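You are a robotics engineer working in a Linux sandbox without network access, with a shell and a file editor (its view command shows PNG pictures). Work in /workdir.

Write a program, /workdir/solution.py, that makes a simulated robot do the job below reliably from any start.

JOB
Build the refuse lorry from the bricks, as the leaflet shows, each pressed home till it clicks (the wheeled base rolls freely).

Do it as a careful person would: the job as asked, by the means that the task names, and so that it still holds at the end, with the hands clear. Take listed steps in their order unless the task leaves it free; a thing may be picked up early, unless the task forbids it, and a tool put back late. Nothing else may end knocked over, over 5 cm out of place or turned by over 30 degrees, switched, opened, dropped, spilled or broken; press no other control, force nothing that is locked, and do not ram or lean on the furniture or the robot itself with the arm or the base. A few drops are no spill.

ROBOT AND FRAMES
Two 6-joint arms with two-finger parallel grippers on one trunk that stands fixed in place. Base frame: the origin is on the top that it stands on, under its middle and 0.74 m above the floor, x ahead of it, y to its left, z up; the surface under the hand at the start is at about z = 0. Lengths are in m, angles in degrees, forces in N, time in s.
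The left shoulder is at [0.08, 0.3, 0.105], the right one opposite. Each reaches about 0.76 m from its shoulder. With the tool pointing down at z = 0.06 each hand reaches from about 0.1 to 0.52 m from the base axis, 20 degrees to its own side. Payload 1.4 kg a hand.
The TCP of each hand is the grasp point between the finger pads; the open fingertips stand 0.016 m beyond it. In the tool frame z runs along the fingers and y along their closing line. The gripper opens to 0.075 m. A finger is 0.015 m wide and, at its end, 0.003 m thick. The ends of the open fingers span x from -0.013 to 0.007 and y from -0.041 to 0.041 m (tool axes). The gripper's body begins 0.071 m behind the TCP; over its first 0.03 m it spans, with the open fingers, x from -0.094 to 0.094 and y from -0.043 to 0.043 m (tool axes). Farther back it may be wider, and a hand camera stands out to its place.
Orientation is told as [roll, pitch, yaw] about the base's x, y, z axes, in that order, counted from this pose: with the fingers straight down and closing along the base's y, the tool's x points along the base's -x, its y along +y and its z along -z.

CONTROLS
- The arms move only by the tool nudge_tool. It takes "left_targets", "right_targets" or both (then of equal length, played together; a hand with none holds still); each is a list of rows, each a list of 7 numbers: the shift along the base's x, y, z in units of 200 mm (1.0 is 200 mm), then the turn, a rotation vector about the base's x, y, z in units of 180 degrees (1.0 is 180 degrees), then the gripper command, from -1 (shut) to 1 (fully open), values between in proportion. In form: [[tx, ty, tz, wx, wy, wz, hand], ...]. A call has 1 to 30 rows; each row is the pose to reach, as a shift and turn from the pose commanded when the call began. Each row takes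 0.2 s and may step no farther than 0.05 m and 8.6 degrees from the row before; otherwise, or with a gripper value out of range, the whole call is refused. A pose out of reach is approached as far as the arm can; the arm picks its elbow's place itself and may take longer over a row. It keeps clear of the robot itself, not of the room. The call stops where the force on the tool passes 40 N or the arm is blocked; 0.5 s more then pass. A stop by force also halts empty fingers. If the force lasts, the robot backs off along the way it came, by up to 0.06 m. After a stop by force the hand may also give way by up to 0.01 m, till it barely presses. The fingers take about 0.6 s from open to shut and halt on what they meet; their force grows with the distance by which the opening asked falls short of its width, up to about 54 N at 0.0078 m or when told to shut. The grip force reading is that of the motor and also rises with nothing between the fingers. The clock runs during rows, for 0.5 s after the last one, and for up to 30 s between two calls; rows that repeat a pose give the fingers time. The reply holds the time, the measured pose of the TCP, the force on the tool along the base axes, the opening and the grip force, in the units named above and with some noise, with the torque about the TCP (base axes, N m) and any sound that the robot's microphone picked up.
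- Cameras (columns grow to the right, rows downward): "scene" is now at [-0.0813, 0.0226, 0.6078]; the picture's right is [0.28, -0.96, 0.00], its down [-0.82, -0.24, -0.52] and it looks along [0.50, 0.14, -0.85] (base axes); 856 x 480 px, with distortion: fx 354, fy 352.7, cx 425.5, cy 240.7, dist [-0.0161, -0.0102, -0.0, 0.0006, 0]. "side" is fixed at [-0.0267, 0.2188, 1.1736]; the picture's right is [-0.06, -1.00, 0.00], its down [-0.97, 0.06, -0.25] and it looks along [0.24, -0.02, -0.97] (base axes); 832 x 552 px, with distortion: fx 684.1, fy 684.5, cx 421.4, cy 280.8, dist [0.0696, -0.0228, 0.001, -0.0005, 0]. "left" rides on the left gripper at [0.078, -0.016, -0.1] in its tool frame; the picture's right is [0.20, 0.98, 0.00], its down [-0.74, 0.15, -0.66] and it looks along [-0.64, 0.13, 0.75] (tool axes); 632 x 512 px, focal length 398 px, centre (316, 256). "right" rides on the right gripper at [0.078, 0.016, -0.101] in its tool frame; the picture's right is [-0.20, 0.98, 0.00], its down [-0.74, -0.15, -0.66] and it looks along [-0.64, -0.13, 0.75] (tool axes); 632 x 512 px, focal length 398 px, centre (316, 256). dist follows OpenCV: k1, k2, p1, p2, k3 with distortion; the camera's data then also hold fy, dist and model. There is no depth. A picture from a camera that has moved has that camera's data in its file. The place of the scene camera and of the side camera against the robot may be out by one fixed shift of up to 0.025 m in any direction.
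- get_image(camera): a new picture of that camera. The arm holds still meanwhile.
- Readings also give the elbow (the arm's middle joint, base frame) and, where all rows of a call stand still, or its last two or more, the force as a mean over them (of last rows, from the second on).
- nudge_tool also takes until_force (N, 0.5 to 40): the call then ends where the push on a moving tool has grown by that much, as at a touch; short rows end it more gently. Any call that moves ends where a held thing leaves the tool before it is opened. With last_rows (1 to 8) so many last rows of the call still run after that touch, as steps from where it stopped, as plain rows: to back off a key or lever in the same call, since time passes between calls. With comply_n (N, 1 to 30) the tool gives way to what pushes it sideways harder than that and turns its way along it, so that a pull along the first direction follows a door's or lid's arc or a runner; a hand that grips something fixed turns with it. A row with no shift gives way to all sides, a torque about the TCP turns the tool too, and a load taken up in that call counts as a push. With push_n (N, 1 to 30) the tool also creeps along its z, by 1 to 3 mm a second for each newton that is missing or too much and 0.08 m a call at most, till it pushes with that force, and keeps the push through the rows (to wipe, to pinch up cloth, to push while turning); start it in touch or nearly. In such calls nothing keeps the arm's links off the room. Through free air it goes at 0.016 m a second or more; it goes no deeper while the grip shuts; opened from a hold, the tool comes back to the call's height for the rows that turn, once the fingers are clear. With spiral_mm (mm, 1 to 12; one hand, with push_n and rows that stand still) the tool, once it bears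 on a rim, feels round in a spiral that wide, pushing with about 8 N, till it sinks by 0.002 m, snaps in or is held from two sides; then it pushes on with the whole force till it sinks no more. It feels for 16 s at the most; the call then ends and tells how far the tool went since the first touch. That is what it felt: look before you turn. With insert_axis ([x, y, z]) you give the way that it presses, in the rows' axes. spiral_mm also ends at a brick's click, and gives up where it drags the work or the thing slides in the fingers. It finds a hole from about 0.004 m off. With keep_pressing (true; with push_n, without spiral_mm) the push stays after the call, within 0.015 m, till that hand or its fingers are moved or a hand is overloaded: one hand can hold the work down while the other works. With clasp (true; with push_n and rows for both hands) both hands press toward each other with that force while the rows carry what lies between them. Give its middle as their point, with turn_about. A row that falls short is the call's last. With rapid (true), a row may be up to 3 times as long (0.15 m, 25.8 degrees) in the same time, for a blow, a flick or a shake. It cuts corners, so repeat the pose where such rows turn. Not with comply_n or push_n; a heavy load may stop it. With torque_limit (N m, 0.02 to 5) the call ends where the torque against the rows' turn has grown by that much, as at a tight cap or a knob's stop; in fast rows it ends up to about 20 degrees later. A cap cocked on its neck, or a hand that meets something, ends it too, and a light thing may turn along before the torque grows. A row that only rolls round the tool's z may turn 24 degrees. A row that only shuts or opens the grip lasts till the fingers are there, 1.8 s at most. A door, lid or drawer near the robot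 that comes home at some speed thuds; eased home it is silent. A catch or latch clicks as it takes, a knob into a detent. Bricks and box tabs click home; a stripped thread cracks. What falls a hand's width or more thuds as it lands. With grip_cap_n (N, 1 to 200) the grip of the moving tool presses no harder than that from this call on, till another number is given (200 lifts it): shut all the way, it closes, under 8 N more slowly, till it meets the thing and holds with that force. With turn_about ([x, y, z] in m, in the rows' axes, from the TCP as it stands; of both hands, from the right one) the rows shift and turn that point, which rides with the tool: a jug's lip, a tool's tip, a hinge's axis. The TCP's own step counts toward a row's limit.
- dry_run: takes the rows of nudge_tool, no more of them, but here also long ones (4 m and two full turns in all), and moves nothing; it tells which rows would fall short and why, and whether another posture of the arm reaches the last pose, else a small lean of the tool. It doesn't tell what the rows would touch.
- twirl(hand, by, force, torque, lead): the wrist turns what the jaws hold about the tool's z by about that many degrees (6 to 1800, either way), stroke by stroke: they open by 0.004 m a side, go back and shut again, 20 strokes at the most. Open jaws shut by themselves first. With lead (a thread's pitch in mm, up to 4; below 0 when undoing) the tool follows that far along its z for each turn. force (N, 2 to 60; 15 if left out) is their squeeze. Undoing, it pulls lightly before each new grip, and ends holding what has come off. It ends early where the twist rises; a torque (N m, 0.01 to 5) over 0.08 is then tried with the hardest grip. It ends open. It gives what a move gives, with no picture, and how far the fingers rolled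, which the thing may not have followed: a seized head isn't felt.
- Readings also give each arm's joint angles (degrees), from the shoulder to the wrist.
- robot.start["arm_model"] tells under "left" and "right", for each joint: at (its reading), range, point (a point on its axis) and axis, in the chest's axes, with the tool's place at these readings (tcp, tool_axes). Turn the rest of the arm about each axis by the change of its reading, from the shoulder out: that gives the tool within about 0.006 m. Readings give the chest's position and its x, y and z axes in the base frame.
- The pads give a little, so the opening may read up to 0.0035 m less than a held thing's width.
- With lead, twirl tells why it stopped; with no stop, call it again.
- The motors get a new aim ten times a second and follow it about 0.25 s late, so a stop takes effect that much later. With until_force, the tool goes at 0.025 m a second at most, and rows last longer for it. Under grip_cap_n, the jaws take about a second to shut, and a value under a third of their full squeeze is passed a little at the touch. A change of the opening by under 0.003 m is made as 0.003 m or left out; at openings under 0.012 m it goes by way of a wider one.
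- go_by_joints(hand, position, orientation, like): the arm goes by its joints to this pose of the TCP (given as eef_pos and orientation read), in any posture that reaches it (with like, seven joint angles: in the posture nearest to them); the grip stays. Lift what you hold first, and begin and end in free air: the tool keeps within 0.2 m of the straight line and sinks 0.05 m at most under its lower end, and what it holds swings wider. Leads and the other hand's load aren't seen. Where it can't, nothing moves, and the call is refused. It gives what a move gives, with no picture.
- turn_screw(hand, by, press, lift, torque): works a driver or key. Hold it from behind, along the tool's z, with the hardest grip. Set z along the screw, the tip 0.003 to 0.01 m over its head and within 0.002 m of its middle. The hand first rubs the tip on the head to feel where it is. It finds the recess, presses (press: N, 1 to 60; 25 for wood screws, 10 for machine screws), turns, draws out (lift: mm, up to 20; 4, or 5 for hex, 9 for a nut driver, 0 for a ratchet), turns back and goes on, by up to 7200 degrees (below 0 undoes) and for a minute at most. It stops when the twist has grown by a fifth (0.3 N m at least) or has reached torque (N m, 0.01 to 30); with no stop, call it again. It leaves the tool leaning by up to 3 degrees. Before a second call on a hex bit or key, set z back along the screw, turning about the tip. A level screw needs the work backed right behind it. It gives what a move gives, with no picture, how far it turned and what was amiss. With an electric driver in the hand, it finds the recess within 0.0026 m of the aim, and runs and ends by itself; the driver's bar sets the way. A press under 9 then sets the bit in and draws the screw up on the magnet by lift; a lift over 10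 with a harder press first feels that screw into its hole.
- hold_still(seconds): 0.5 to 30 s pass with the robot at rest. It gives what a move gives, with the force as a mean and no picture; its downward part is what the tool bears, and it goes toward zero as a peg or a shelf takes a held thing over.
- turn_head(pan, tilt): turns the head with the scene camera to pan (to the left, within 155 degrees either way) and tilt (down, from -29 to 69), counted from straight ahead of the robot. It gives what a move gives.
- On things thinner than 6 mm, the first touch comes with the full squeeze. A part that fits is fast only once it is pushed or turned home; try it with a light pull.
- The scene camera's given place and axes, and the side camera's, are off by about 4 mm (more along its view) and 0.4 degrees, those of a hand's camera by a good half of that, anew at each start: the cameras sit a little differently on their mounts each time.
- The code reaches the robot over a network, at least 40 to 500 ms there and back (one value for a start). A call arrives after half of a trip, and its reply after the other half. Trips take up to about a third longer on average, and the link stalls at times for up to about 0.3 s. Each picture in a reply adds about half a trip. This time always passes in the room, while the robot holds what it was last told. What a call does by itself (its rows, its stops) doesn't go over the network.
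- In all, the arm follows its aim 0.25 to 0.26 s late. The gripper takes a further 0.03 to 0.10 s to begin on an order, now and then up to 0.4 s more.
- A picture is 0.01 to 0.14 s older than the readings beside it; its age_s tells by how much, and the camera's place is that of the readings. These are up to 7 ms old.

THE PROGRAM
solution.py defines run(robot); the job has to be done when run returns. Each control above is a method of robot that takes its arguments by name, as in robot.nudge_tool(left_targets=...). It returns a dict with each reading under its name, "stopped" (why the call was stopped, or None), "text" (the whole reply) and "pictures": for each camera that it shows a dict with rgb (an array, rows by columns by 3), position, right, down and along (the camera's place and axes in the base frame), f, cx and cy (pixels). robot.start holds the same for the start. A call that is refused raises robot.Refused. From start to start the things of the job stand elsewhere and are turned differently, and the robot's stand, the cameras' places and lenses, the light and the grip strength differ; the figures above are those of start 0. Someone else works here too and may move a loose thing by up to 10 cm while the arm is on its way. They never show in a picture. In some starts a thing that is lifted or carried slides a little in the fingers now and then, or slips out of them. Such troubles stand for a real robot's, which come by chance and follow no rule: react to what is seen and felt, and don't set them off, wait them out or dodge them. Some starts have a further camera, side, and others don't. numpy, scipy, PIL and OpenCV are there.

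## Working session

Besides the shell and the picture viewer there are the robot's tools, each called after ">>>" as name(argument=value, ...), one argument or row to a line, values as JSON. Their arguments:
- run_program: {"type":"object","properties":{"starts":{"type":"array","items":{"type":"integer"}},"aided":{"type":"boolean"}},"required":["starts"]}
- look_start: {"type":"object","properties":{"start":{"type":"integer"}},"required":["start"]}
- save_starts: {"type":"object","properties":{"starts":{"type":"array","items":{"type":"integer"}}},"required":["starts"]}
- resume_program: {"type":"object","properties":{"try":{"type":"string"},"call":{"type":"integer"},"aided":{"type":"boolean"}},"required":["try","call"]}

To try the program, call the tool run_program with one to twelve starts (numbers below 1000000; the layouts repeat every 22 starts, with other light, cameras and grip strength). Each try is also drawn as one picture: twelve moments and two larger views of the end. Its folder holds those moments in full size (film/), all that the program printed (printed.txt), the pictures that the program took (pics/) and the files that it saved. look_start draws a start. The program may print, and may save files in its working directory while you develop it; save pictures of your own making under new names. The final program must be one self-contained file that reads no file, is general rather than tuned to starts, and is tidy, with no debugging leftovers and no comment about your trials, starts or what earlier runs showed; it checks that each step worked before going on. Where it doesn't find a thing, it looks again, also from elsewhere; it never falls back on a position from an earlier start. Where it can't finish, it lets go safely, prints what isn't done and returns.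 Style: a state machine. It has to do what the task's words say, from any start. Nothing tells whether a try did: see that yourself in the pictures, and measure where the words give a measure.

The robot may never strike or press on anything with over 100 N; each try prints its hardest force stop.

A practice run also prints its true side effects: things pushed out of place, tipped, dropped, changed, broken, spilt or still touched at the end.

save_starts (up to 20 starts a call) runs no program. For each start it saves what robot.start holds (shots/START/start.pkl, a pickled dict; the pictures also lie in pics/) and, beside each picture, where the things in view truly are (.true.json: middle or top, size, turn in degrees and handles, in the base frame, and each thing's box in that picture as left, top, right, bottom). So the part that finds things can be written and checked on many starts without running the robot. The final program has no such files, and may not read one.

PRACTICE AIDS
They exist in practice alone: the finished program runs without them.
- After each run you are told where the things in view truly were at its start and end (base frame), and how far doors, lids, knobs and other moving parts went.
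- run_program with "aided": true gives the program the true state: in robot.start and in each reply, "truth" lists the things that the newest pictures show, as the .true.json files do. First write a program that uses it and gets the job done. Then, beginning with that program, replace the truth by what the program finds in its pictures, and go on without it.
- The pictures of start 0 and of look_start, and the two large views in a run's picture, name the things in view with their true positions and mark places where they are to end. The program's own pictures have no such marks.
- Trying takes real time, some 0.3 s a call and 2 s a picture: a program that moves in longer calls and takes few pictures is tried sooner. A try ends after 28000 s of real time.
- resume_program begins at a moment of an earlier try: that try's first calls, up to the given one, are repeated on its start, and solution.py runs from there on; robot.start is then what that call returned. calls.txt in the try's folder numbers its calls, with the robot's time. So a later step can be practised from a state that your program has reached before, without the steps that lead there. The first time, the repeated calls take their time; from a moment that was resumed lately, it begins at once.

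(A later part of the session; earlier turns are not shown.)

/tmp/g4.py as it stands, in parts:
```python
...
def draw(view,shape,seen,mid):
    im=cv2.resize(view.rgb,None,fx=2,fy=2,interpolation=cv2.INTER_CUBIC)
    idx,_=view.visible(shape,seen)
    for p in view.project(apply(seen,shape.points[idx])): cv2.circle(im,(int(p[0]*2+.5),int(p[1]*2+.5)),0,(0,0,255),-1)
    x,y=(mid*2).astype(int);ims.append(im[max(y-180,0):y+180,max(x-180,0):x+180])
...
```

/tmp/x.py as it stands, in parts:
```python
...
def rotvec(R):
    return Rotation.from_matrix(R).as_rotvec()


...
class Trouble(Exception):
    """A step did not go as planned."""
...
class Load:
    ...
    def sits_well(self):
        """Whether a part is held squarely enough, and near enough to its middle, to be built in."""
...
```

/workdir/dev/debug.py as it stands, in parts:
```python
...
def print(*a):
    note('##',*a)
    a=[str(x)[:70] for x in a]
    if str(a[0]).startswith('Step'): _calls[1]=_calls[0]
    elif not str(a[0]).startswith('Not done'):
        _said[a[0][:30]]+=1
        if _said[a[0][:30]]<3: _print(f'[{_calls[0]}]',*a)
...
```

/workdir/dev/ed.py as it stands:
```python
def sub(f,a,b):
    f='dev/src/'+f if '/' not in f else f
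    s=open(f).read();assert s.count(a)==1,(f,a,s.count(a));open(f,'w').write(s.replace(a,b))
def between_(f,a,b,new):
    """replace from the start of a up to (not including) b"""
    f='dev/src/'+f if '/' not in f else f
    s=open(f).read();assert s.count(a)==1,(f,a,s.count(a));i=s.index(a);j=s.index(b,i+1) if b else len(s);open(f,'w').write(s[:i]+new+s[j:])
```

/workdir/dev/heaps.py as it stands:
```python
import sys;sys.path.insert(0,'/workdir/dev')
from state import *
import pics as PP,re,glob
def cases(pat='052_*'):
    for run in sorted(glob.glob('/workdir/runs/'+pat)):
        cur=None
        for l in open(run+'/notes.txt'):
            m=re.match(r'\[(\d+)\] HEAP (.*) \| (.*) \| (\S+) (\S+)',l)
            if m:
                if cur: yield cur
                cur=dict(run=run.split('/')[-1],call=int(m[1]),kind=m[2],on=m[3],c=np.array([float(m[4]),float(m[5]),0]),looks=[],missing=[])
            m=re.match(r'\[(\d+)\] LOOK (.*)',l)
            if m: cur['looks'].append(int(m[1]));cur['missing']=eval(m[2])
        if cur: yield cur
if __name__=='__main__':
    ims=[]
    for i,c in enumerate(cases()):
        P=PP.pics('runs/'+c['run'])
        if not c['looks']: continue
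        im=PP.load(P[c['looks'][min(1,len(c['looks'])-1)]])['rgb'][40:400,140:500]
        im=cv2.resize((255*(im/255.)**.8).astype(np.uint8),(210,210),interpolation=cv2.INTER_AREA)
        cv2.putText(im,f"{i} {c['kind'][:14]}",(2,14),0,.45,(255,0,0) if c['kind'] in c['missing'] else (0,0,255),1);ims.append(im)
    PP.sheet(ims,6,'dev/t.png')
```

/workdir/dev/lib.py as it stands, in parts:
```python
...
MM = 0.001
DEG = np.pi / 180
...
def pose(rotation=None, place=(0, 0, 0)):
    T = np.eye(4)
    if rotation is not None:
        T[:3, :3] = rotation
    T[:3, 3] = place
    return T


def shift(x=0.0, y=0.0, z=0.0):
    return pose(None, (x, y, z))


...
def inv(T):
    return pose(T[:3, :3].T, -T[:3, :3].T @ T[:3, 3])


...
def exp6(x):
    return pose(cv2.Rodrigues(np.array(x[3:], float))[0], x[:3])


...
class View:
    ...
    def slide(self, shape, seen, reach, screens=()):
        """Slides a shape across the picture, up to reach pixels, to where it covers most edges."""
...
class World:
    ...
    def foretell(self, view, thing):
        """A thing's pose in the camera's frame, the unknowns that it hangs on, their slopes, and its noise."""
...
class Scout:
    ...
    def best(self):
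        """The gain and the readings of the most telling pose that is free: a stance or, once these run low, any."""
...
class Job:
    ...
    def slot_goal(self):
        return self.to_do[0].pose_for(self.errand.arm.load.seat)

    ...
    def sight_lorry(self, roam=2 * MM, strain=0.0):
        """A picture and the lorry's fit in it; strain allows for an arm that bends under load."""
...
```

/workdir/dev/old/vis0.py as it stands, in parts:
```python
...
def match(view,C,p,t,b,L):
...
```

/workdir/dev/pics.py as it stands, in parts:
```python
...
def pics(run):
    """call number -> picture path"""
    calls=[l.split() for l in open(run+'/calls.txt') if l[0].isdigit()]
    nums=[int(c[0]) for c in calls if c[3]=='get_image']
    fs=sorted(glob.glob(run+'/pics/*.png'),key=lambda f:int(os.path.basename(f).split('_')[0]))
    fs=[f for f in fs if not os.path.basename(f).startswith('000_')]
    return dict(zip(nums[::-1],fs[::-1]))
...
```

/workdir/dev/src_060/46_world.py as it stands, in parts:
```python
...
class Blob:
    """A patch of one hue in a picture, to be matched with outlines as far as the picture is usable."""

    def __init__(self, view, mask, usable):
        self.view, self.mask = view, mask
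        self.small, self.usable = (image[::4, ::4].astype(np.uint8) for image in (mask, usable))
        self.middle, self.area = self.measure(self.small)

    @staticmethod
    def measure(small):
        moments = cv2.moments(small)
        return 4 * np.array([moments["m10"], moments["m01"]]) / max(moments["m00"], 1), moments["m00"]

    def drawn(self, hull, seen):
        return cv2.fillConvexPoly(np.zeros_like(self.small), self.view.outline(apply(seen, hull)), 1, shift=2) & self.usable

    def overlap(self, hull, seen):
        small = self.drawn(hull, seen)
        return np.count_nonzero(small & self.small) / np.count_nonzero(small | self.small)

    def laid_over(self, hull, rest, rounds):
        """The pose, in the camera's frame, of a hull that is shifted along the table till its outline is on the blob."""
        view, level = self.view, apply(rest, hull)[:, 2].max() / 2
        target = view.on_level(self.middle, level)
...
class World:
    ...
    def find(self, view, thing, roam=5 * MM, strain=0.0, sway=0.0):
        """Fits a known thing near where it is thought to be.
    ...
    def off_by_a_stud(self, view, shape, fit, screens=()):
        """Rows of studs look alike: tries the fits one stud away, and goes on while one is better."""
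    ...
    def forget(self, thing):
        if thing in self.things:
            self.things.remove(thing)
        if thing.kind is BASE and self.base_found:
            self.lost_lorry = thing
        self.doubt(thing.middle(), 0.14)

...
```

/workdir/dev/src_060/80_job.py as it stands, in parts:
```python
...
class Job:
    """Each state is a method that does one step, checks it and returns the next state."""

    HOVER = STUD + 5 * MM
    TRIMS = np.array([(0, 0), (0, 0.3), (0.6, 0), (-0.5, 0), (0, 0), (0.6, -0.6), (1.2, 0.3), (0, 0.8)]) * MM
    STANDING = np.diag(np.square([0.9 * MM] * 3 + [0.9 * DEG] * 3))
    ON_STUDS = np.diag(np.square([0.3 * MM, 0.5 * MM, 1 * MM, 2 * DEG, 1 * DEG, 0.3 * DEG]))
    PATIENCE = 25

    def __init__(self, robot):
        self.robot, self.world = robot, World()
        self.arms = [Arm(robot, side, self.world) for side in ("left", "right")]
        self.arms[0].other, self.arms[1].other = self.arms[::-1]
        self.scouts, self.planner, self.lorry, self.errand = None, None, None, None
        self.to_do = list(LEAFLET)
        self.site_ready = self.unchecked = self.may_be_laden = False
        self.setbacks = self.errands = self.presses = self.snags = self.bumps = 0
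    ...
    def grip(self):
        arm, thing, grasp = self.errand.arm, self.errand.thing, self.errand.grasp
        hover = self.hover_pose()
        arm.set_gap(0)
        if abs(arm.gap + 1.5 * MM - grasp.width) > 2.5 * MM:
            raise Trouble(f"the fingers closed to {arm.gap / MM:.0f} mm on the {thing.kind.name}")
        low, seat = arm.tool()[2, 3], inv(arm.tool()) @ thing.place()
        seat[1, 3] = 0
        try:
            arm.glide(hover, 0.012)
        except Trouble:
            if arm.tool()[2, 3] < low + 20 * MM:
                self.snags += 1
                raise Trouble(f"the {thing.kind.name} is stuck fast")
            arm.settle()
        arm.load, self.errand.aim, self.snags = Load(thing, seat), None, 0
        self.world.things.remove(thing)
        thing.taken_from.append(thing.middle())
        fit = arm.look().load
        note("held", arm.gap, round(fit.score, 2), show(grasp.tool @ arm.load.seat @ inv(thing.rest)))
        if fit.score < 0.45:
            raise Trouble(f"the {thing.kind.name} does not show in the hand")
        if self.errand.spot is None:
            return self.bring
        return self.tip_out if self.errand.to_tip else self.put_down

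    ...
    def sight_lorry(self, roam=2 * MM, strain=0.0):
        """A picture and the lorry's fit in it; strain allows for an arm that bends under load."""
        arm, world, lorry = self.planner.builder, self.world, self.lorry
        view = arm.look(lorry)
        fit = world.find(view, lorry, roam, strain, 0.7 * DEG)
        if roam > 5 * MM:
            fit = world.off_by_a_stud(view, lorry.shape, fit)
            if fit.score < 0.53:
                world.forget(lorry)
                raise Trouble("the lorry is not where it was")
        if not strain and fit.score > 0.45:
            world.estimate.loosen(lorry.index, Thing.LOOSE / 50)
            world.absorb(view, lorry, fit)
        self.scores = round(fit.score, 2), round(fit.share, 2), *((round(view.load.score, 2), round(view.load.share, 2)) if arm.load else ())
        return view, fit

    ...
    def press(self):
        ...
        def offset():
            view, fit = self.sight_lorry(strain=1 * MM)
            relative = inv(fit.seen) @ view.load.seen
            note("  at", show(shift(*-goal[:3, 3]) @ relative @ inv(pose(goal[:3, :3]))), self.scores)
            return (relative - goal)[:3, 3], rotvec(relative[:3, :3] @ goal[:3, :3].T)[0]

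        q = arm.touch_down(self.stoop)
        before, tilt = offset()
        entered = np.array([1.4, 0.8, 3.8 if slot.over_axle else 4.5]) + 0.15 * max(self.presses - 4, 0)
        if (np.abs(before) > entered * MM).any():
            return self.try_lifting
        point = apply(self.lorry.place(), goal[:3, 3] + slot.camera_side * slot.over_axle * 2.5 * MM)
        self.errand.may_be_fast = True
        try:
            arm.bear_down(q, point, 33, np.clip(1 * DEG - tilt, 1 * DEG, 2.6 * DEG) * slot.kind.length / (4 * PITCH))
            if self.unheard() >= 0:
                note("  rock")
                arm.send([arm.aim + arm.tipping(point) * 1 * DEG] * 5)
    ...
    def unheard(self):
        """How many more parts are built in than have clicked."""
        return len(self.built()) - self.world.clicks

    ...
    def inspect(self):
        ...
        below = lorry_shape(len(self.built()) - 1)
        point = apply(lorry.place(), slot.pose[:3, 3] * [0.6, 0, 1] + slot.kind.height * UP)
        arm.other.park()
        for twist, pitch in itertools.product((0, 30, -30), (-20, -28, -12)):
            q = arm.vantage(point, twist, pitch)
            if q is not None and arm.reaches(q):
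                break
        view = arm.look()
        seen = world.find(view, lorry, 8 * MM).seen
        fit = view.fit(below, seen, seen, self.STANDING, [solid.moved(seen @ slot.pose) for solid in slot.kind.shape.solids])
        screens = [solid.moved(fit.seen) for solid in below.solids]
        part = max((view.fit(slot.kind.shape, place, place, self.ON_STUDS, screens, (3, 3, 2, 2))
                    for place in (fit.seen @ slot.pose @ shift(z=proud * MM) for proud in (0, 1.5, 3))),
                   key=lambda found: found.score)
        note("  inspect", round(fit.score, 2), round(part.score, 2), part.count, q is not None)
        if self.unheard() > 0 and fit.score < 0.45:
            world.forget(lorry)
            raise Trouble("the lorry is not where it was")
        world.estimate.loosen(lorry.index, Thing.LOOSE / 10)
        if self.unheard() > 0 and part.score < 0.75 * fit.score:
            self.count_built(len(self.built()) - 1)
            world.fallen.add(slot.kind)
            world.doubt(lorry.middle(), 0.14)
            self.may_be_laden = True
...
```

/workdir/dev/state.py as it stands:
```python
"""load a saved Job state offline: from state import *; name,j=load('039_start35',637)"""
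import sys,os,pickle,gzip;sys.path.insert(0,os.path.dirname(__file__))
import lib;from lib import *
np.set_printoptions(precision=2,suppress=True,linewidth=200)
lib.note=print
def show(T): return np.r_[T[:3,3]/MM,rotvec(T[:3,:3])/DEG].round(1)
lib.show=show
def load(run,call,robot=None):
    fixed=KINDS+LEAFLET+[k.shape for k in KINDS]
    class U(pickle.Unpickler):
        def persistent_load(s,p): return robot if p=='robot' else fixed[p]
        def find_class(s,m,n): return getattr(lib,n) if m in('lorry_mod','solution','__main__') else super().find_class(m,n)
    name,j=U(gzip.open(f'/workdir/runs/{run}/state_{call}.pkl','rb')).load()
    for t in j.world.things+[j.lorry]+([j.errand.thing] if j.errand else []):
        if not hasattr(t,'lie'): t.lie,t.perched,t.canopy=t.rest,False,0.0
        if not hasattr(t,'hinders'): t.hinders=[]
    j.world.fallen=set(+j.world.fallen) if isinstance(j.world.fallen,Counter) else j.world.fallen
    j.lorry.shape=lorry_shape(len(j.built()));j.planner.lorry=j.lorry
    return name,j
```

View /workdir/dev/t.png

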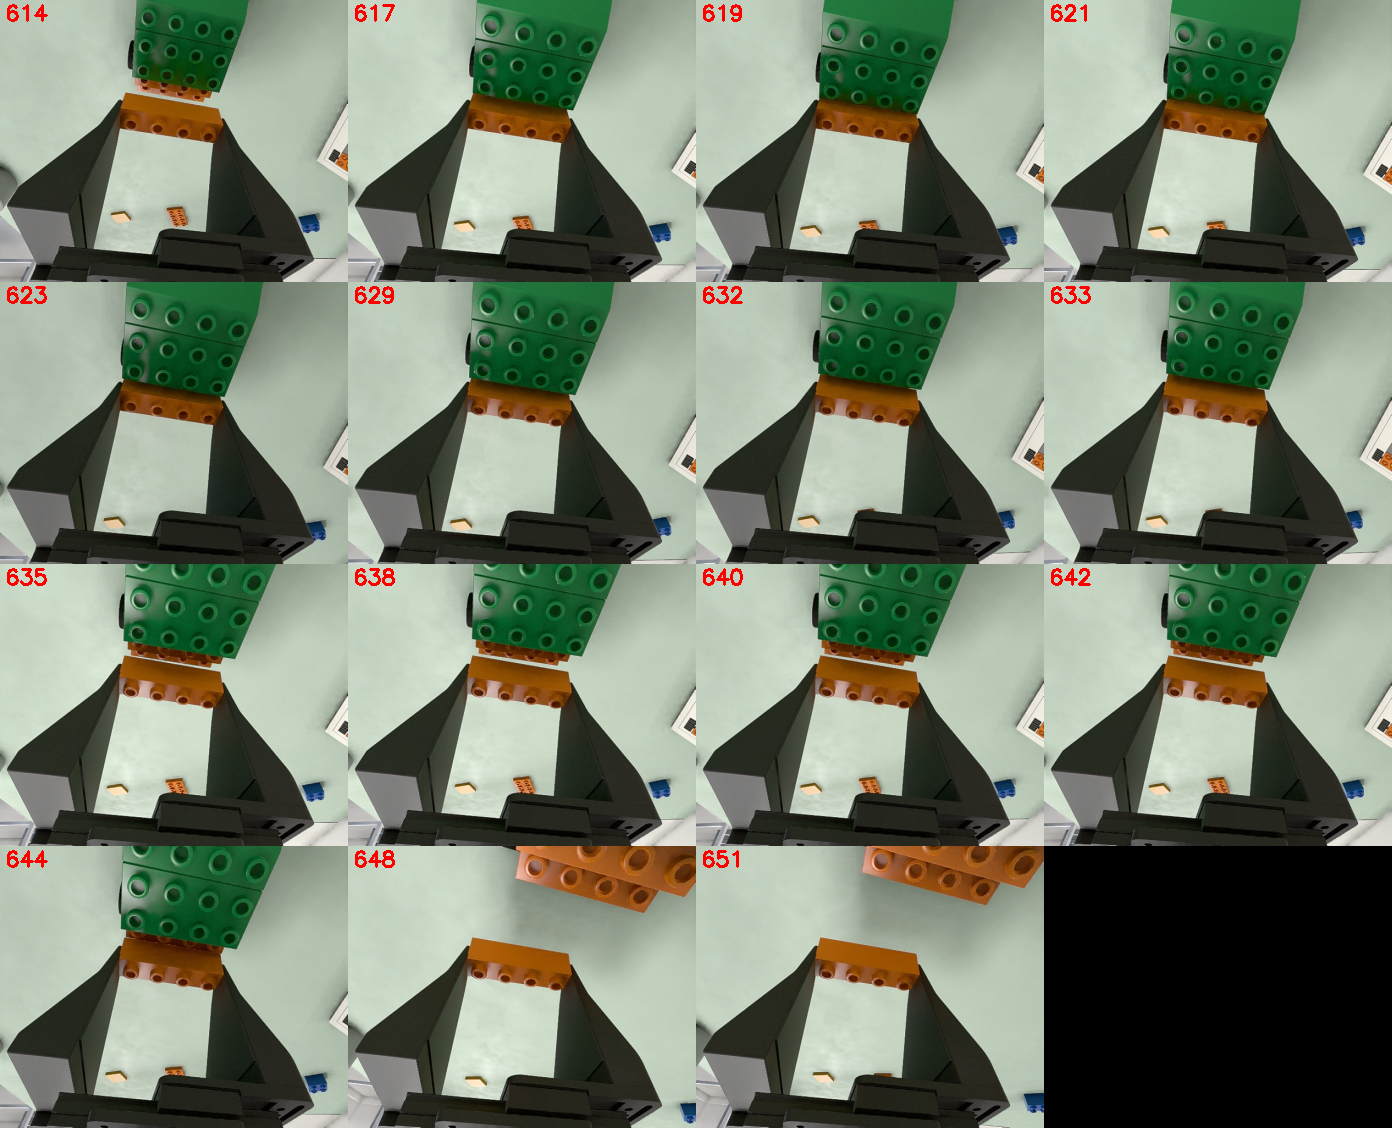

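```bash
cd /workdir; export OMP_NUM_THREADS=1; cat > /tmp/a.py <<'E'
import sys;sys.path.insert(0,'/workdir/dev')
from state import *
import lib,pics as PP,draw
lib.note=lambda *a:None
run='060_start319';P=PP.pics('/workdir/runs/'+run)
class R:
    f=None
    def get_image(s,camera): return {'pictures':{camera:draw.load(R.f)}}
name,j=load(run,611,R())
arm,w,lorry=j.planner.builder,j.world,j.lorry;j.errand.thing=arm.load.thing
goal=j.slot_goal();ims=[]
for c,roam,strain in ((614,12,0),(617,2,0),(619,2,0),(621,2,0),(623,2,1),(629,2,1),(632,2,.3),(633,2,0),(635,2,0),(638,2,0)):
    R.f=P[c];arm.at_rest=False;arm.pulse=None
    before=w.foretell.__self__
    view,fit=j.sight_lorry(roam*MM,strain*MM)
    rel=inv(fit.seen)@view.load.seen
    sh=lambda rel:show(shift(*-goal[:3,3])@rel@inv(pose(goal[:3,:3])))
    print(c,'got',round(fit.score,2),sh(rel),'tilt vs room',show(view.camera@fit.seen)[2:5])
    if c==621: good=fit.seen
    if c>=623:
        r=np.random.default_rng(0);best=[]
        for k in range(60):
            s=good@exp6(r.normal(0,[5*MM,3*MM,3*MM,2*DEG,3*DEG,1*DEG]));s=view.slide(lorry.shape,s,30)[1]
            best.append(view.fit(lorry.shape,s,s,np.diag(np.square([8*MM]*3+[5*DEG]*3)),(),(8,6,5,4,3,2,2)))
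        b=max(best,key=lambda f:f.score);good=b.seen
        print('    best',round(b.score,2),sh(inv(b.seen)@view.load.seen),show(view.camera@b.seen)[2:5])
E
python3 /tmp/a.py; sed -n '/def foretell/,/def find/p;/def absorb/,/def /p' dev/src/46_world.py
```

```text
614 got 0.84 [ 3.4 -1.2 34.3 -0.7 -0.5 -0.5] tilt vs room [ 0.2 -0.2  0.1]
617 got 0.83 [ 5.5 -0.8  8.3 -0.2 -1.3 -0.1] tilt vs room [ 0.1  0.  -0. ]
619 got 0.84 [ 1.   0.2  9.1  0.1  0.1 -0.1] tilt vs room [ 0.  0. -0.]
621 got 0.84 [ 0.3  0.4  9.4  0.1  0.3 -0.1] tilt vs room [ 0.1  0.  -0.1]
623 got 0.31 [ 0.8 -0.   3.7 -1.5  1.9  0.2] tilt vs room [-0.6 -0.2 -0.3]
    best 0.83 [ 4.1 -0.2  3.7 -1.3  1.9 -0.1] [-0.6 -0.3 -0.1]
629 got 0.46 [-11.1   0.2   2.3   0.7  11.    0.3] tilt vs room [-0.2 -0.2  0.4]
    best 0.84 [ 4.6  0.   2.4  0.3 11.4  0.1] [-0.6 -0.3 -0.3]
632 got 0.5 [-11.    0.6   7.7   1.6  11.    0.3] tilt vs room [ 0.3 -0.1  0.2]
    best 0.84 [ 4.8  0.5  7.9  1.4 11.1  0.3] [ 0.  -0.  -0.1]
633 got 0.49 [-11.    0.6   7.7   1.6  11.    0.4] tilt vs room [ 0.3 -0.1  0.2]
    best 0.84 [ 4.8  0.5  7.9  1.3 11.1  0.3] [-0.   0.  -0.1]
635 got 0.51 [ 1.2 -0.7  5.   1.   7.4 -0.2] tilt vs room [ 0.4 -0.1  0.1]
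    best 0.83 [17.  -0.8  5.1  0.9  7.6 -0.2] [ 0.1 -0.2 -0.1]
638 got 0.52 [ 1.3 -0.6  7.6  1.4  7.2 -0.3] tilt vs room [ 0.3 -0.   0. ]
    best 0.83 [17.1 -0.6  7.6  1.4  7.3 -0.2] [ 0.1 -0.1 -0.1]
    def foretell(self, view, thing):
        """A thing's pose in the camera's frame, the unknowns that it hangs on, their slopes, and its noise."""
        view.camera = view.calibration.tool(view.q, view.slack) @ view.calibration.mount()
        seen = inv(view.camera) @ thing.place()
        slopes, noise = view.calibration.effects(view.q, view.slack, seen)
        # The swing's slope is taken at a fixed point, or the filter would think it can tell the swing's offset.
        lever = thing.anchor - view.calibration.stated_foot
        slopes[:, 0] = thing.slopes() @ [lever[1], -lever[0], -1]
        return seen, np.r_[view.calibration.index, thing.index], np.c_[slopes, thing.slopes()], noise

    def screens(self, view, thing):
        return [solid.moved(inv(view.camera)) for other in self.things
                if other is not thing and np.linalg.norm(other.middle() - thing.middle()) < 0.15
                for solid in (other.bodies() if thing.perched else other.bulk())]

    def find(self, view, thing, roam=5 * MM, strain=0.0, sway=0.0):
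    def absorb(self, view, thing, fit):
        """Learns from a sight. One that is out of line is put down to the thing having moved, then to the arm."""
        thing.last_seen = self.looks
        if thing.perched:
            return thing.put(view.camera @ fit.seen, Thing.LOOSE / 10)
        for attempt in range(5):
            seen, index, slopes, noise = self.foretell(view, thing)
            spread = self.estimate.spread(index, slopes) + noise * 4 ** max(attempt - 1, 0)
            deviation = np.linalg.solve(fit.information + np.linalg.inv(spread), fit.pull(seen))
            if deviation @ np.linalg.solve(spread, deviation) < 30:
                break
            if attempt == 0:
                thing.put(view.camera @ fit.seen, Thing.LOOSE)
            elif fit.score > 0.75 and fit.count > 150:
                self.estimate.loosen(view.calibration.index, Calibration.DRIFT * 15)
        self.estimate.update(index, slopes, spread, fit.information, fit.pull(seen))
        self.foretell(view, thing)

    def survey(self, view):
```

```bash
cd /workdir; cat > /tmp/s.py <<'E'
import glob,re,numpy as np
rows=[]
for r in sorted(glob.glob('runs/049_*')+glob.glob('runs/058_*')+glob.glob('runs/060_*')):
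    n=0
    for l in open(r+'/notes.txt'):
        if '## Step' in l: n+=1
        m=re.match(r'\[(\d+)\]\s+(align|at|over|tamp) .*\((\d\.\d+), (\d\.\d+)',l)
        if m: rows.append((float(m[3]),m[2],r[5:],int(m[1]),n,l.strip()[:130]))
for k in ('over','align','at','tamp'):
    s=np.array([x[0] for x in rows if x[1]==k]);print(k,len(s),np.percentile(s,[0,.3,1,3,10,50]))
for x in sorted(rows):
    if x[0]<.62 and not (x[2]=='060_start319' and 620<x[3]<660): print(x[2],x[4],x[5])
E
python3 /tmp/s.py | head -60
```

```text
over 909 [0.65 0.7  0.71 0.74 0.77 0.83]
align 2955 [0.49    0.66862 0.69    0.71    0.75    0.81   ]
at 751 [0.08   0.4675 0.69   0.71   0.74   0.81  ]
tamp 43 [0.65    0.65378 0.6626  0.68    0.692   0.76   ]
```

```bash
cd /workdir; export OMP_NUM_THREADS=1; cat > /tmp/e.py <<'E'
import sys;sys.path.insert(0,'/workdir/dev')
from ed import *
between_('80_job.py',"        if roam > 5 * MM:\n            fit = world.off_by_a_stud","        if not strain and fit.score > 0.45:","""        if fit.score < 0.65:
            fit = world.rolled(view, lorry.shape, fit)
        if roam > 5 * MM:
            fit = world.off_by_a_stud(view, lorry.shape, fit)
            if fit.score < self.SEEN:
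                world.forget(lorry)
                raise Trouble("the lorry is not where it was")
""")
sub('80_job.py',"if not strain and fit.score > 0.45:","if not strain and fit.score > self.SEEN:")
sub('80_job.py',"    PATIENCE = 25\n","    SEEN, PATIENCE = 0.55, 25\n")
sub('80_job.py',"""            if fit.score < 0.45:
                break
""","""            if fit.score < self.SEEN or not arm.load.sits_well():
                break
""")
sub('80_job.py',"""            return (relative - goal)[:3, 3], rotvec(relative[:3, :3] @ goal[:3, :3].T)[0]
""","""            miss = (relative - goal)[:3, 3] if fit.score > self.SEEN else np.full(3, np.nan)
            return miss, rotvec(relative[:3, :3] @ goal[:3, :3].T)[0]
""")
sub('80_job.py',"if (np.abs(before) > entered * MM).any():","if not (np.abs(before) < entered * MM).all():")
sub('46_world.py',"    def absorb(self, view, thing, fit):",'''    @staticmethod
    def rolled(view, shape, fit):
        """The best of a fit and of those farther along the way in which the lorry rolls."""
        loose = np.diag(np.square([2 * MM] * 3 + [0.7 * DEG] * 3))
        starts = [fit.seen @ shift(x * MM) for x in range(-18, 19, 2)]
        return max([fit] + [view.fit(shape, start, start, loose) for start in starts], key=lambda found: found.score)

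    def absorb(self, view, thing, fit):''')
E
python3 /tmp/e.py; OUT=/tmp/x.py python3 dev/build.py; sed -i 's/if c>=623:/if 0:/' /tmp/a.py; time python3 /tmp/a.py; grep -n "class Fit" -A16 dev/src/30_vision.py
```

```text
614 got 0.84 [ 3.4 -1.2 34.3 -0.7 -0.5 -0.5] tilt vs room [ 0.2 -0.2  0.1]
617 got 0.83 [ 5.5 -0.8  8.3 -0.2 -1.3 -0.1] tilt vs room [ 0.1  0.  -0. ]
619 got 0.84 [ 1.   0.2  9.1  0.1  0.1 -0.1] tilt vs room [ 0.  0. -0.]
621 got 0.84 [ 0.3  0.4  9.4  0.1  0.3 -0.1] tilt vs room [ 0.1  0.  -0.1]
623 got 0.83 [ 4.1 -0.2  3.7 -1.3  1.9 -0.1] tilt vs room [-0.6 -0.3 -0.1]
629 got 0.83 [ 4.6  0.   2.5  0.3 11.2  0.1] tilt vs room [-0.6 -0.2 -0.2]
632 got 0.84 [ 4.8  0.5  7.9  1.4 11.1  0.3] tilt vs room [ 0.  -0.  -0.1]
633 got 0.83 [ 4.8  0.5  7.9  1.4 11.1  0.3] tilt vs room [ 0.  -0.  -0.1]
635 got 0.83 [16.9 -0.8  5.2  0.9  7.6 -0.3] tilt vs room [ 0.2 -0.1 -0. ]
638 got 0.83 [17.  -0.6  7.7  1.4  7.4 -0.2] tilt vs room [ 0.2 -0.1 -0.1]
5:class Fit:
6-    """A shape's pose in a camera's frame, what the picture tells of it, and how well the edges agree."""
7-
8-    def __init__(self, seen, information=np.zeros((6, 6)), tension=np.zeros(6), score=0.0, count=0, share=0.0):
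9-        self.seen, self.information, self.tension = seen, information, tension
10-        self.score, self.count, self.share = score, count, share
11-
12-    def evidence(self):
13-        return self.count * (self.score - 0.5)
14-
15-    def pull(self, expected):
16-        """The picture's own measure of the way from an expected pose, times the information."""
17-        return self.tension + self.information @ log6(inv(expected) @ self.seen)
18-
19-
20-def camera_pose(picture):
21-    u, _, v = np.linalg.svd(np.c_[picture["right"], picture["down"], picture["along"]])
real	0m3.180s
user	0m3.063s
sys	0m0.108s
```

```bash
cd /workdir; cat > /tmp/e.py <<'E'
import sys;sys.path.insert(0,'/workdir/dev')
from ed import *
between_('46_world.py',"    @staticmethod\n    def rolled(","    def absorb(",'''    def find_lorry(self, view, lorry, roam, strain=0.0):
        """Fits the lorry where it is expected and, if it fits poorly there, all along the way in which it rolls."""
        fit = self.find(view, lorry, roam, strain, 0.7 * DEG)
        loose = np.diag(np.square([2 * MM] * 3 + [0.7 * DEG] * 3))
        starts = [fit.seen @ shift(x * MM) for x in range(-18, 19, 2) if fit.score < 0.65]
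        return max([fit] + [view.fit(lorry.shape, start, start, loose) for start in starts], key=lambda found: found.score)

''')
sub('80_job.py',"""        fit = world.find(view, lorry, roam, strain, 0.7 * DEG)
        if fit.score < 0.65:
            fit = world.rolled(view, lorry.shape, fit)
""","""        fit = world.find_lorry(view, lorry, roam, strain)
""")
sub('80_job.py',"np.full(3, np.nan)","np.full(3, np.inf)")
sub('80_job.py',"if not (np.abs(before) < entered * MM).all():","if (np.abs(before) > entered * MM).any():")
sub('80_job.py',"""        if fit.score < 0.45:
            raise Trouble("the lorry has slipped""","""        if fit.score < self.SEEN:
            raise Trouble("the lorry has slipped""")
sub('80_job.py',"seen = world.find(view, lorry, 8 * MM).seen","seen = world.find_lorry(view, lorry, 8 * MM).seen")
sub('80_job.py',"if self.unheard() > 0 and fit.score < 0.45:","if self.unheard() > 0 and fit.score < self.SEEN:")
E
python3 /tmp/e.py; OUT=/tmp/x.py python3 dev/build.py; python3 dev/pics.py runs/060_start319 60 80 1 4 0.55; grep -h "  lifted" runs/049_*/notes.txt runs/058_*/notes.txt runs/060_*/notes.txt | awk '{m=$3>$4?$3:$4; print m,$0}' | sort -n | head -8; sed -n '66,73p' runs/060_start319/calls.txt
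```

```text
0.12 [651]   lifted 0.12 0.08 -25.0
0.5 [632]   lifted 0.5 0.22 16.8
0.72 [1005]   lifted 0.72 0.25 11.5
0.72 [1013]   lifted 0.72 0.23 8.6
0.72 [1022]   lifted 0.72 0.26 10.0
0.72 [244]   lifted 0.72 0.18 10.9
0.72 [917]   lifted 0.72 0.24 6.0
0.72 [995]   lifted 0.72 0.44 9.1
66 150.4 s get_image
67 152.4 s nudge_tool
68 152.6 s get_image
69 155.1 s nudge_tool
70 156.0 s go_by_joints
71 157.1 s nudge_tool
72 157.9 s go_by_joints
73 159.5 s nudge_tool
```

View /workdir/dev/t.png

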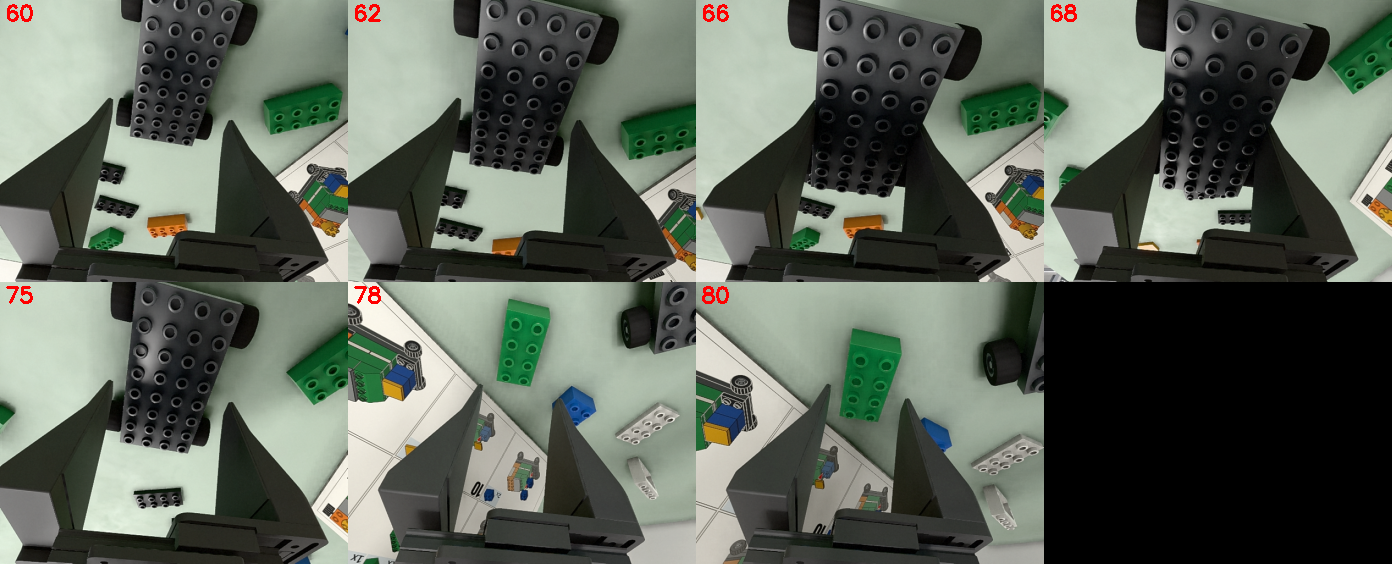

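```bash
cd /workdir; sed -n '/^class Blob/,/def foretell/p;/def survey/,$p' dev/src/46_world.py
```

```text
class Blob:
    """A patch of one hue in a picture, to be matched with outlines as far as the picture is usable."""

    def __init__(self, view, mask, usable):
        self.view, self.mask = view, mask
        self.small, self.usable = (image[::4, ::4].astype(np.uint8) for image in (mask, usable))
        self.middle, self.area = self.measure(self.small)

    @staticmethod
    def measure(small):
        moments = cv2.moments(small)
        return 4 * np.array([moments["m10"], moments["m01"]]) / max(moments["m00"], 1), moments["m00"]

    def drawn(self, hull, seen):
        return cv2.fillConvexPoly(np.zeros_like(self.small), self.view.outline(apply(seen, hull)), 1, shift=2) & self.usable

    def overlap(self, hull, seen):
        small = self.drawn(hull, seen)
        return np.count_nonzero(small & self.small) / np.count_nonzero(small | self.small)

    def laid_over(self, hull, rest, rounds):
        """The pose, in the camera's frame, of a hull that is shifted along the table till its outline is on the blob."""
        view, level = self.view, apply(rest, hull)[:, 2].max() / 2
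        target = view.on_level(self.middle, level)
        place = shift(*target[:2]) @ rest
        for _ in range(rounds):
            middle, area = self.measure(self.drawn(hull, inv(view.camera) @ place))
            if area:
                place = shift(*target - view.on_level(middle, level)) @ place
        return inv(view.camera) @ place

    def hung_over(self, hull, rotation, ceiling):
        """Likewise for a hull that may also be raised, up to a ceiling, till its outline is as large as the blob."""
        view, centre = self.view, hull.mean(0)
        aim, turn = view.rays(self.middle), view.camera[:3, :3].T @ rotation
        drop = view.camera[2, 3] + ((hull - centre) @ rotation[2]).min()
        near, far = np.maximum(np.array([drop - ceiling, drop]) / -(view.camera[2, :3] @ aim), 0.08)
        depth = far
        for _ in range(3):
            middle, area = self.measure(self.drawn(hull, pose(turn, aim * depth - turn @ centre)))
            if area:
                aim = aim + view.rays(self.middle) - view.rays(middle)
                depth = np.clip(depth * np.sqrt(area / self.area), near, far)
        return pose(turn, aim * depth - turn @ centre)

    def fit_freely(self, kind, ceiling):
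        """The best fit of a part at any slant, from starts drawn by chance."""
        view, shape, hull, chance = self.view, kind.shape, kind.shape.hull(), np.random.default_rng(self.mask.sum())
        loose = np.diag(np.square([8 * MM] * 3 + [12 * DEG] * 3))

        def start(lie, slant):
            T = flat(0, 0, chance.uniform(0, 2 * np.pi)) @ exp6(np.r_[0, 0, 0, chance.uniform(-slant, slant, 2), 0]) @ lie
            return self.hung_over(hull, T[:3, :3], ceiling)

        def jolted(seen):
            centre = shift(*apply(seen, hull.mean(0)))
            jolt = exp6(np.r_[centre[:3, 3] * chance.normal(0, 0.04), chance.normal(0, 10 * DEG, 3)])
            return centre @ jolt @ inv(centre) @ seen

        def best_of(starts, count):
            fits = []
            for _, seen in sorted((view.slide(shape, seen, 18) for seen in starts), key=lambda s: -s[0])[:count]:
                seen = view.fit(shape, seen, seen, loose, (), (8, 6, 5, 4, 3, 3)).seen
                fit = view.fit(shape, seen, seen, loose, (), (3, 2, 2))
                fits.append(fit if self.overlap(hull, fit.seen) > 0.55 else Fit(fit.seen))
            return max(fits, key=Fit.evidence)

        starts = [start(kind.lies[i % 2 * chance.integers(len(kind.lies))], 36 * DEG * (i % 5 > 0)) for i in range(1600)]
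        fit = best_of(sorted(starts, key=lambda seen: -self.overlap(hull, seen))[:60], 8)
        return best_of([fit.seen] + [jolted(fit.seen) for _ in range(30)], 5)


class World:
    """What is known of the table: where the things are, and which spots still need a look."""

    RANGE, WARY = 0.37, 12 * MM

    def __init__(self):
        self.estimate, self.things, self.room, self.looks = Filter(), [], None, 0
        self.stock = Counter([BASE] + [slot.kind for slot in LEAFLET])
        self.base_found, self.lost_lorry, self.fallen = False, None, set()
        self.wary = self.WARY
        self.clicks, self.glimpses = 0, []
        xs, ys = np.arange(-0.2, 0.85, 0.015), np.arange(-1.05, 1.05, 0.015)
        self.cells = np.array([(x, y, 0.0) for x in xs for y in ys])
        self.unseen = np.zeros(len(self.cells))

    def listen(self, reply):
        """Counts the parts that are home: each clicks as it gets there, and pops if it comes up again."""
        heard = " ".join(line for line in reply.get("text", "").splitlines() if line.startswith("heard"))
        self.clicks += heard.count("click") - heard.count("pop")

    def foretell(self, view, thing):
    def survey(self, view):
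        """Brings the map up to date with a picture from a hand's camera."""
        self.looks += 1
        self.estimate.loosen(view.calibration.index, Calibration.DRIFT)
        pixels = np.dstack(np.meshgrid(np.arange(2, view.width, 4), np.arange(2, view.height, 4)))
        ground = view.on_level(pixels)
        near = np.linalg.norm(ground - view.camera[:3, 3], axis=2) < self.RANGE + 0.1
        usable = (near & self.room.is_open(ground, 2 * MM)).repeat(4, 0).repeat(4, 1)[:view.height, :view.width]
        usable &= view.unscreened
        for kind in self.missing():
            if kind in self.fallen and kind is not BASE and self.lost_lorry is None:
                self.find_fallen(view, usable, kind)
        explained = np.zeros((view.height, view.width), bool)
        for thing in sorted(self.things, key=lambda thing: np.linalg.norm(thing.middle() - view.camera[:3, 3])):
            explained |= self.revisit(view, thing)
        hues = ("green", "orange", "blue", "yellow", "plain")
        for mask in self.patches(view, np.any([view.colours[hue] for hue in hues], axis=0) & usable & ~explained):
            explained |= self.recapture(Blob(view, mask, usable & ~explained))
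        for hue in hues:
            for mask in self.patches(view, view.colours[hue] & usable & ~explained):
                explained |= self.recognise(Blob(view, mask, usable & ~explained), hue)
        self.drop_surplus()
        looked = view.sample(view.unscreened, self.cells) & (
            np.linalg.norm(self.cells - view.camera[:3, 3], axis=1) < self.RANGE)
        settled = view.sample(explained | ~grown(~view.colours["table"] & ~explained, 2), self.cells)
        self.unseen[looked] *= np.where(settled[looked], 0.0, 0.5)
        for kind, point, look in self.glimpses:
            if look == self.looks and kind in self.missing():
                self.unseen[np.linalg.norm(self.cells - point, axis=1) < 25 * MM] = 3.0

    def revisit(self, view, thing):
        """Confirms a known thing, or forgets it if its place is bare. Returns the pixels that it explains."""
        seen = self.foretell(view, thing)[0]
        if seen[2, 3] < 0.05:
            return False
        mask = view.silhouette(apply(seen, thing.shape.corners()))
        shown = mask & view.unscreened
        if shown.sum() < 100 or np.linalg.norm(seen[:3, 3]) > self.RANGE:
            return grown(mask, 8)
        fit = self.find(view, thing, strain=2 * MM * thing.perched)
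        if thing.kind is BASE and fit.share > 0.6:
            fit = self.off_by_a_stud(view, thing.shape, fit, self.screens(view, thing))
        if fit.score > thing.kind.good_score and fit.share > 0.45:
            self.absorb(view, thing, fit)
            return grown(view.silhouette(apply(fit.seen, thing.shape.corners())), 4)
        whole = shown.sum() > 0.6 * cv2.contourArea(view.outline(apply(seen, thing.shape.corners())))
        if not whole or thing.kind is BASE and fit.score > 0.42:
            return grown(mask, 4)
        thing.last_seen = -1
        if thing.kind is BASE or thing.perched or view.colours["table"][shown].mean() > 0.7:
            self.forget(thing)
        return False

    def recapture(self, blob):
        """Takes the lost lorry back into the map if a blob of all colours shows it. Returns its pixels."""
        view, lorry = blob.view, self.lost_lorry
        if lorry is None or blob.mask.sum() < 4000:
            return False
        fit = self.guess(blob, lorry.shape, np.eye(4), lorry.anchor[2] + np.arange(-88, 89, 4) * DEG, 2)
        fit = self.off_by_a_stud(view, lorry.shape, fit)
        if fit.score < BASE.good_score or fit.share < 0.35:
            return False
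        lorry.put(view.camera @ fit.seen, Thing.LOOSE)
        self.absorb(view, lorry, fit)
        self.things = [thing for thing in self.things if lorry.bulk()[0].distance(thing.middle() + 3 * MM * UP) > 0]
        self.things.append(lorry)
        self.lost_lorry = None
        return grown(view.silhouette(apply(fit.seen, lorry.shape.corners())), 4)

    def forget(self, thing):
        if thing in self.things:
            self.things.remove(thing)
        if thing.kind is BASE and self.base_found:
            self.lost_lorry = thing
        self.doubt(thing.middle(), 0.14)

    def lose(self, thing):
        """Forgets a thing that may have tumbled."""
        self.forget(thing)
        self.fallen.add(thing.kind)

    def floor(self):
        """The height above which a hand is clear of whatever is not in the map."""
        return 50 * MM if self.lost_lorry is None else self.lost_lorry.top() + 14 * MM

    def doubt(self, point, radius):
        near = np.linalg.norm((self.cells - point)[:, :2], axis=1) < radius
        self.unseen[near & self.room.is_open(self.cells, 8 * MM)] = 1.0

    @staticmethod
    def patches(view, mask):
        """The masks of the patches that are near enough and large enough to be a part."""
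        mask = cv2.morphologyEx(mask.astype(np.uint8), cv2.MORPH_CLOSE, np.ones((5, 5)))
        count, labels, stats, middles = cv2.connectedComponentsWithStats(
            cv2.morphologyEx(mask, cv2.MORPH_OPEN, np.ones((5, 5))))
        for label in range(1, count):
            distance = np.linalg.norm(view.on_level(middles[label]) - view.camera[:3, 3])
            if distance < World.RANGE and stats[label, cv2.CC_STAT_AREA] * (distance / view.focal) ** 2 > 3e-4:
                yield labels == label

    def recognise(self, blob, hue):
        """Tries each kind of that hue on a blob and takes the best into the map. Returns its pixels."""
        view, colour = blob.view, blob.view.shade(blob.mask) if hue == "plain" else hue
        kinds = [kind for kind in KINDS if kind.colour == colour and self.stock[kind] and not (kind is BASE and self.base_found)]
        guesses = [(self.guess(blob, kind.shape, rest, kind.turns(rest)), kind, rest)
                   for kind in kinds for rest in (kind.lies if kind in self.fallen else kind.lies[:1])]
        if not guesses:
            return False
        fit, kind, rest = max(guesses, key=lambda guess: guess[0].evidence())
        if kind is BASE:
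            fit = self.off_by_a_stud(view, kind.shape, fit)
        sure = fit.score > (0.65 if fit.share > 0.75 else 0.8) and fit.share > (0.75 if kind is BASE else 0.55)
        if not (sure or self.often_glimpsed(kind, view, fit)):
            return False
        thing = Thing(self.estimate, kind, view.camera @ fit.seen, rest, rest)
        self.absorb(view, thing, fit)
        self.things = [other for other in self.things if other.kind is BASE or other.perched
                       or np.linalg.norm(other.middle() - thing.middle()) > 0.025]
        self.things.append(thing)
        return grown(view.silhouette(apply(fit.seen, kind.shape.corners())), 4)

    def often_glimpsed(self, kind, view, fit):
        """A doubtful sight of a missing thing calls for a closer look; the third that agrees is believed."""
        if fit.score < 0.53 or fit.share < (0.75 if kind is BASE else 0.5) or kind not in self.missing():
            return False
        point = (view.camera @ fit.seen)[:3, 3]
        self.glimpses.append((kind, point, self.looks))
        agreeing = [other is kind and np.linalg.norm(known - point) < 15 * MM for other, known, _ in self.glimpses]
        return sum(agreeing) % 3 == 0

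    def guess(self, blob, shape, rest, turns, effort=1):
        """The best fit to a blob of a shape that rests on the table, from the turns at which their outlines agree."""
        view, hull = blob.view, shape.hull()
        poses = [blob.laid_over(hull, flat(0, 0, turn) @ rest, 3 * effort) for turn in turns]
        overlaps = np.array([blob.overlap(hull, seen) for seen in poses])
        chosen = [poses[i] for i in np.argsort(-overlaps)[:12 * effort] if overlaps[i] > max(0.45, overlaps.max() - 0.12)]
        starts = sorted(((*view.slide(shape, seen, 12 * effort ** 2), seen) for seen in chosen), key=lambda s: -s[0])
        fits = [Fit(poses[0])]
        for _, start, seen in starts[:3 * effort]:
            slopes, noise = view.calibration.effects(view.q, view.slack, seen)
            spread = self.estimate.spread(view.calibration.index, slopes) + noise + freedom(rest, 20 * MM)
            fits.append(view.fit(shape, start, seen, spread))
        return max((fit for fit in fits if fit.count == 0 or blob.overlap(hull, fit.seen) > 0.5), key=Fit.evidence)

    def find_fallen(self, view, usable, kind):
        """Looks for a fallen part at any height and slant, wherever its hue shows and no known thing has that hue."""
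        for thing in self.things:
            for solid, hue in zip(thing.bodies(), thing.shape.colours):
                corners = apply(inv(view.camera), solid.corners)
                if hue == kind.hue and corners[:, 2].min() > 0.03:
                    usable = usable & ~grown(view.silhouette(corners), 8)
        for mask in self.patches(view, view.colours[kind.hue] & usable):
            blob = Blob(view, mask, usable)
            fits = [self.guess(blob, kind.shape, lie, kind.turns(lie)) for lie in kind.lies]
            fit = max(fits + [blob.fit_freely(kind, max(thing.top() for thing in self.things))], key=Fit.evidence)
            (place, lie), hull = kind.nearest_lie(view.camera @ fit.seen), kind.shape.hull()
            turn = (place @ inv(lie))[:2, :2]
            spot = flat(*apply(place, UP * kind.height / 2)[:2], np.arctan2(turn[1, 0] - turn[0, 1], np.trace(turn)))
            corners = apply(place, hull)
            level = np.abs(corners - apply(spot @ lie, hull))[:, 2].max() < 4.5 * MM
            near = [thing for thing in self.things if thing.bulk()[0].distance(corners * [1, 1, 0]).min() < 30 * MM]
            canopy = max([thing.top() for thing in near] + [12 * MM])
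            if fit.score > kind.good_score + 0.17 and fit.share > 0.8 and corners[:, 2].min() < canopy + 5 * MM:
                thing = Thing(self.estimate, kind, place, lie if level else inv(spot) @ place, lie)
                thing.canopy = canopy * thing.perched
                return self.things.append(thing)

    def drop_surplus(self):
        """Where a kind is in the map too often, one has been moved: the one seen longest ago goes."""
        for kind in KINDS:
            for thing in sorted(self.all_of(kind), key=lambda thing: -thing.last_seen)[self.stock[kind]:]:
                self.things.remove(thing)

    def all_of(self, kind):
        return [thing for thing in self.things if thing.kind is kind]

    def missing(self):
        return [kind for kind in KINDS if len(self.all_of(kind)) < self.stock[kind]]

    def perched(self):
        return [thing for thing in self.things if thing.perched and self.lost_lorry is None]
```

```bash
cd /workdir; export OMP_NUM_THREADS=1; grep -h "fallen\|not found\|plan_tip\|CAP" runs/055_start242/notes.txt runs/055_start251/notes.txt | cut -c1-100; cat dev/perch2.py | head -50
```

```text
[115] ## The green 2x4 brick has fallen.
[249] ## The black plate has fallen.
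[296] > plan_tipping 39
[307] > plan_tipping 40
[317] > plan_tipping 43
[522] ## The white plate has fallen.
[531] > plan_tipping 57
[685] > plan_tipping 90
[826] > plan_tipping 129
[165] ## The green 2x4 brick has fallen.
[237] ## The black plate has fallen.
[404] ## The white plate has fallen.
[426] > plan_tipping 50
[613] ## search: not found: white plate
[613] > plan_tipping 105
[755] > plan_tipping 147
import sys;sys.path.insert(0,'/workdir/dev')
from heaps import *
import time
from multiprocessing import Pool
cv2.setNumThreads(1)
class Cam:
    def __init__(s,p): s.p=p
    def get_image(s,camera): return {'pictures':{camera:s.p}}
def job(a):
    i,c=a
    name,j=load(c['run'],c['call']);w=j.world;P=PP.pics('runs/'+c['run']);A={a.side:a for a in j.arms};kind=next(k for k in KINDS if k.name==c['kind'])
    w.fallen={kind};old=set(w.things);out=''
    for n in c['looks']:
        side=P[n].split('_')[-1][:-4]
        if side not in A: continue
        a=A[side];a.robot=Cam(PP.load(P[n]));a.load=None;a.gap=c.get('gap',OPENING);v=a.look();w.survey(v)
        new=[t for t in w.things if t not in old and t.kind is kind]
        out+='-' if not new else ('P' if new[0].perched else 'F').swapcase() if new[0].last_seen!=w.looks else 'P' if new[0].perched else 'F'
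    out+=' gone '+str([t.kind.name[:9] for t in old if t not in w.things])
    if new:
        t=new[0];t0=time.time();j.planner.failures=[];e=j.planner.fetch([t])
        out+=f" z {apply(t.place(),t.shape.hull())[:,2].min()/MM:.0f} lean {t.lean()/DEG:.0f} "+('NO ERRAND' if e is None else f"{e.arm.side} {'' if e.thing is t else e.thing.kind.name} w {e.grasp.width} tilt {np.arccos(-e.grasp.tool[2,2])/DEG:.0f} roll {np.arcsin(e.grasp.tool[2,1])/DEG:.0f} tips {e.grasp.tips/MM:.0f}")+f' {time.time()-t0:.0f}s'
    return f"{i} {c['kind'][:12]} on {c['on'][:10]}: "+out
def lorry_cases():
    for run in sorted(glob.glob('/workdir/runs/050_*')):
        txt=open(run+'/notes.txt').read();P=PP.pics(run)
        for m in re.finditer(r'## DROP (\d+).*\n.*\n\[(\d+)\] > recover.*\n.*## The (.*) has fallen',txt):
            n=int(m[2]);end=int(re.search(r'\[(\d+)\] > reach',txt[m.end():])[1]) if '> reach' in txt[m.end():] else 9999
            yield dict(run=run.split('/')[-1],call=n,kind=m[3],on='lorry'+m[1],looks=[k for k in sorted(P) if n<k<=end][:7])
if __name__=='__main__':
    C=list(enumerate(lorry_cases() if sys.argv[1:] else cases()))
    with Pool(2) as p:
        for r in p.imap(job,C): print(r)
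```

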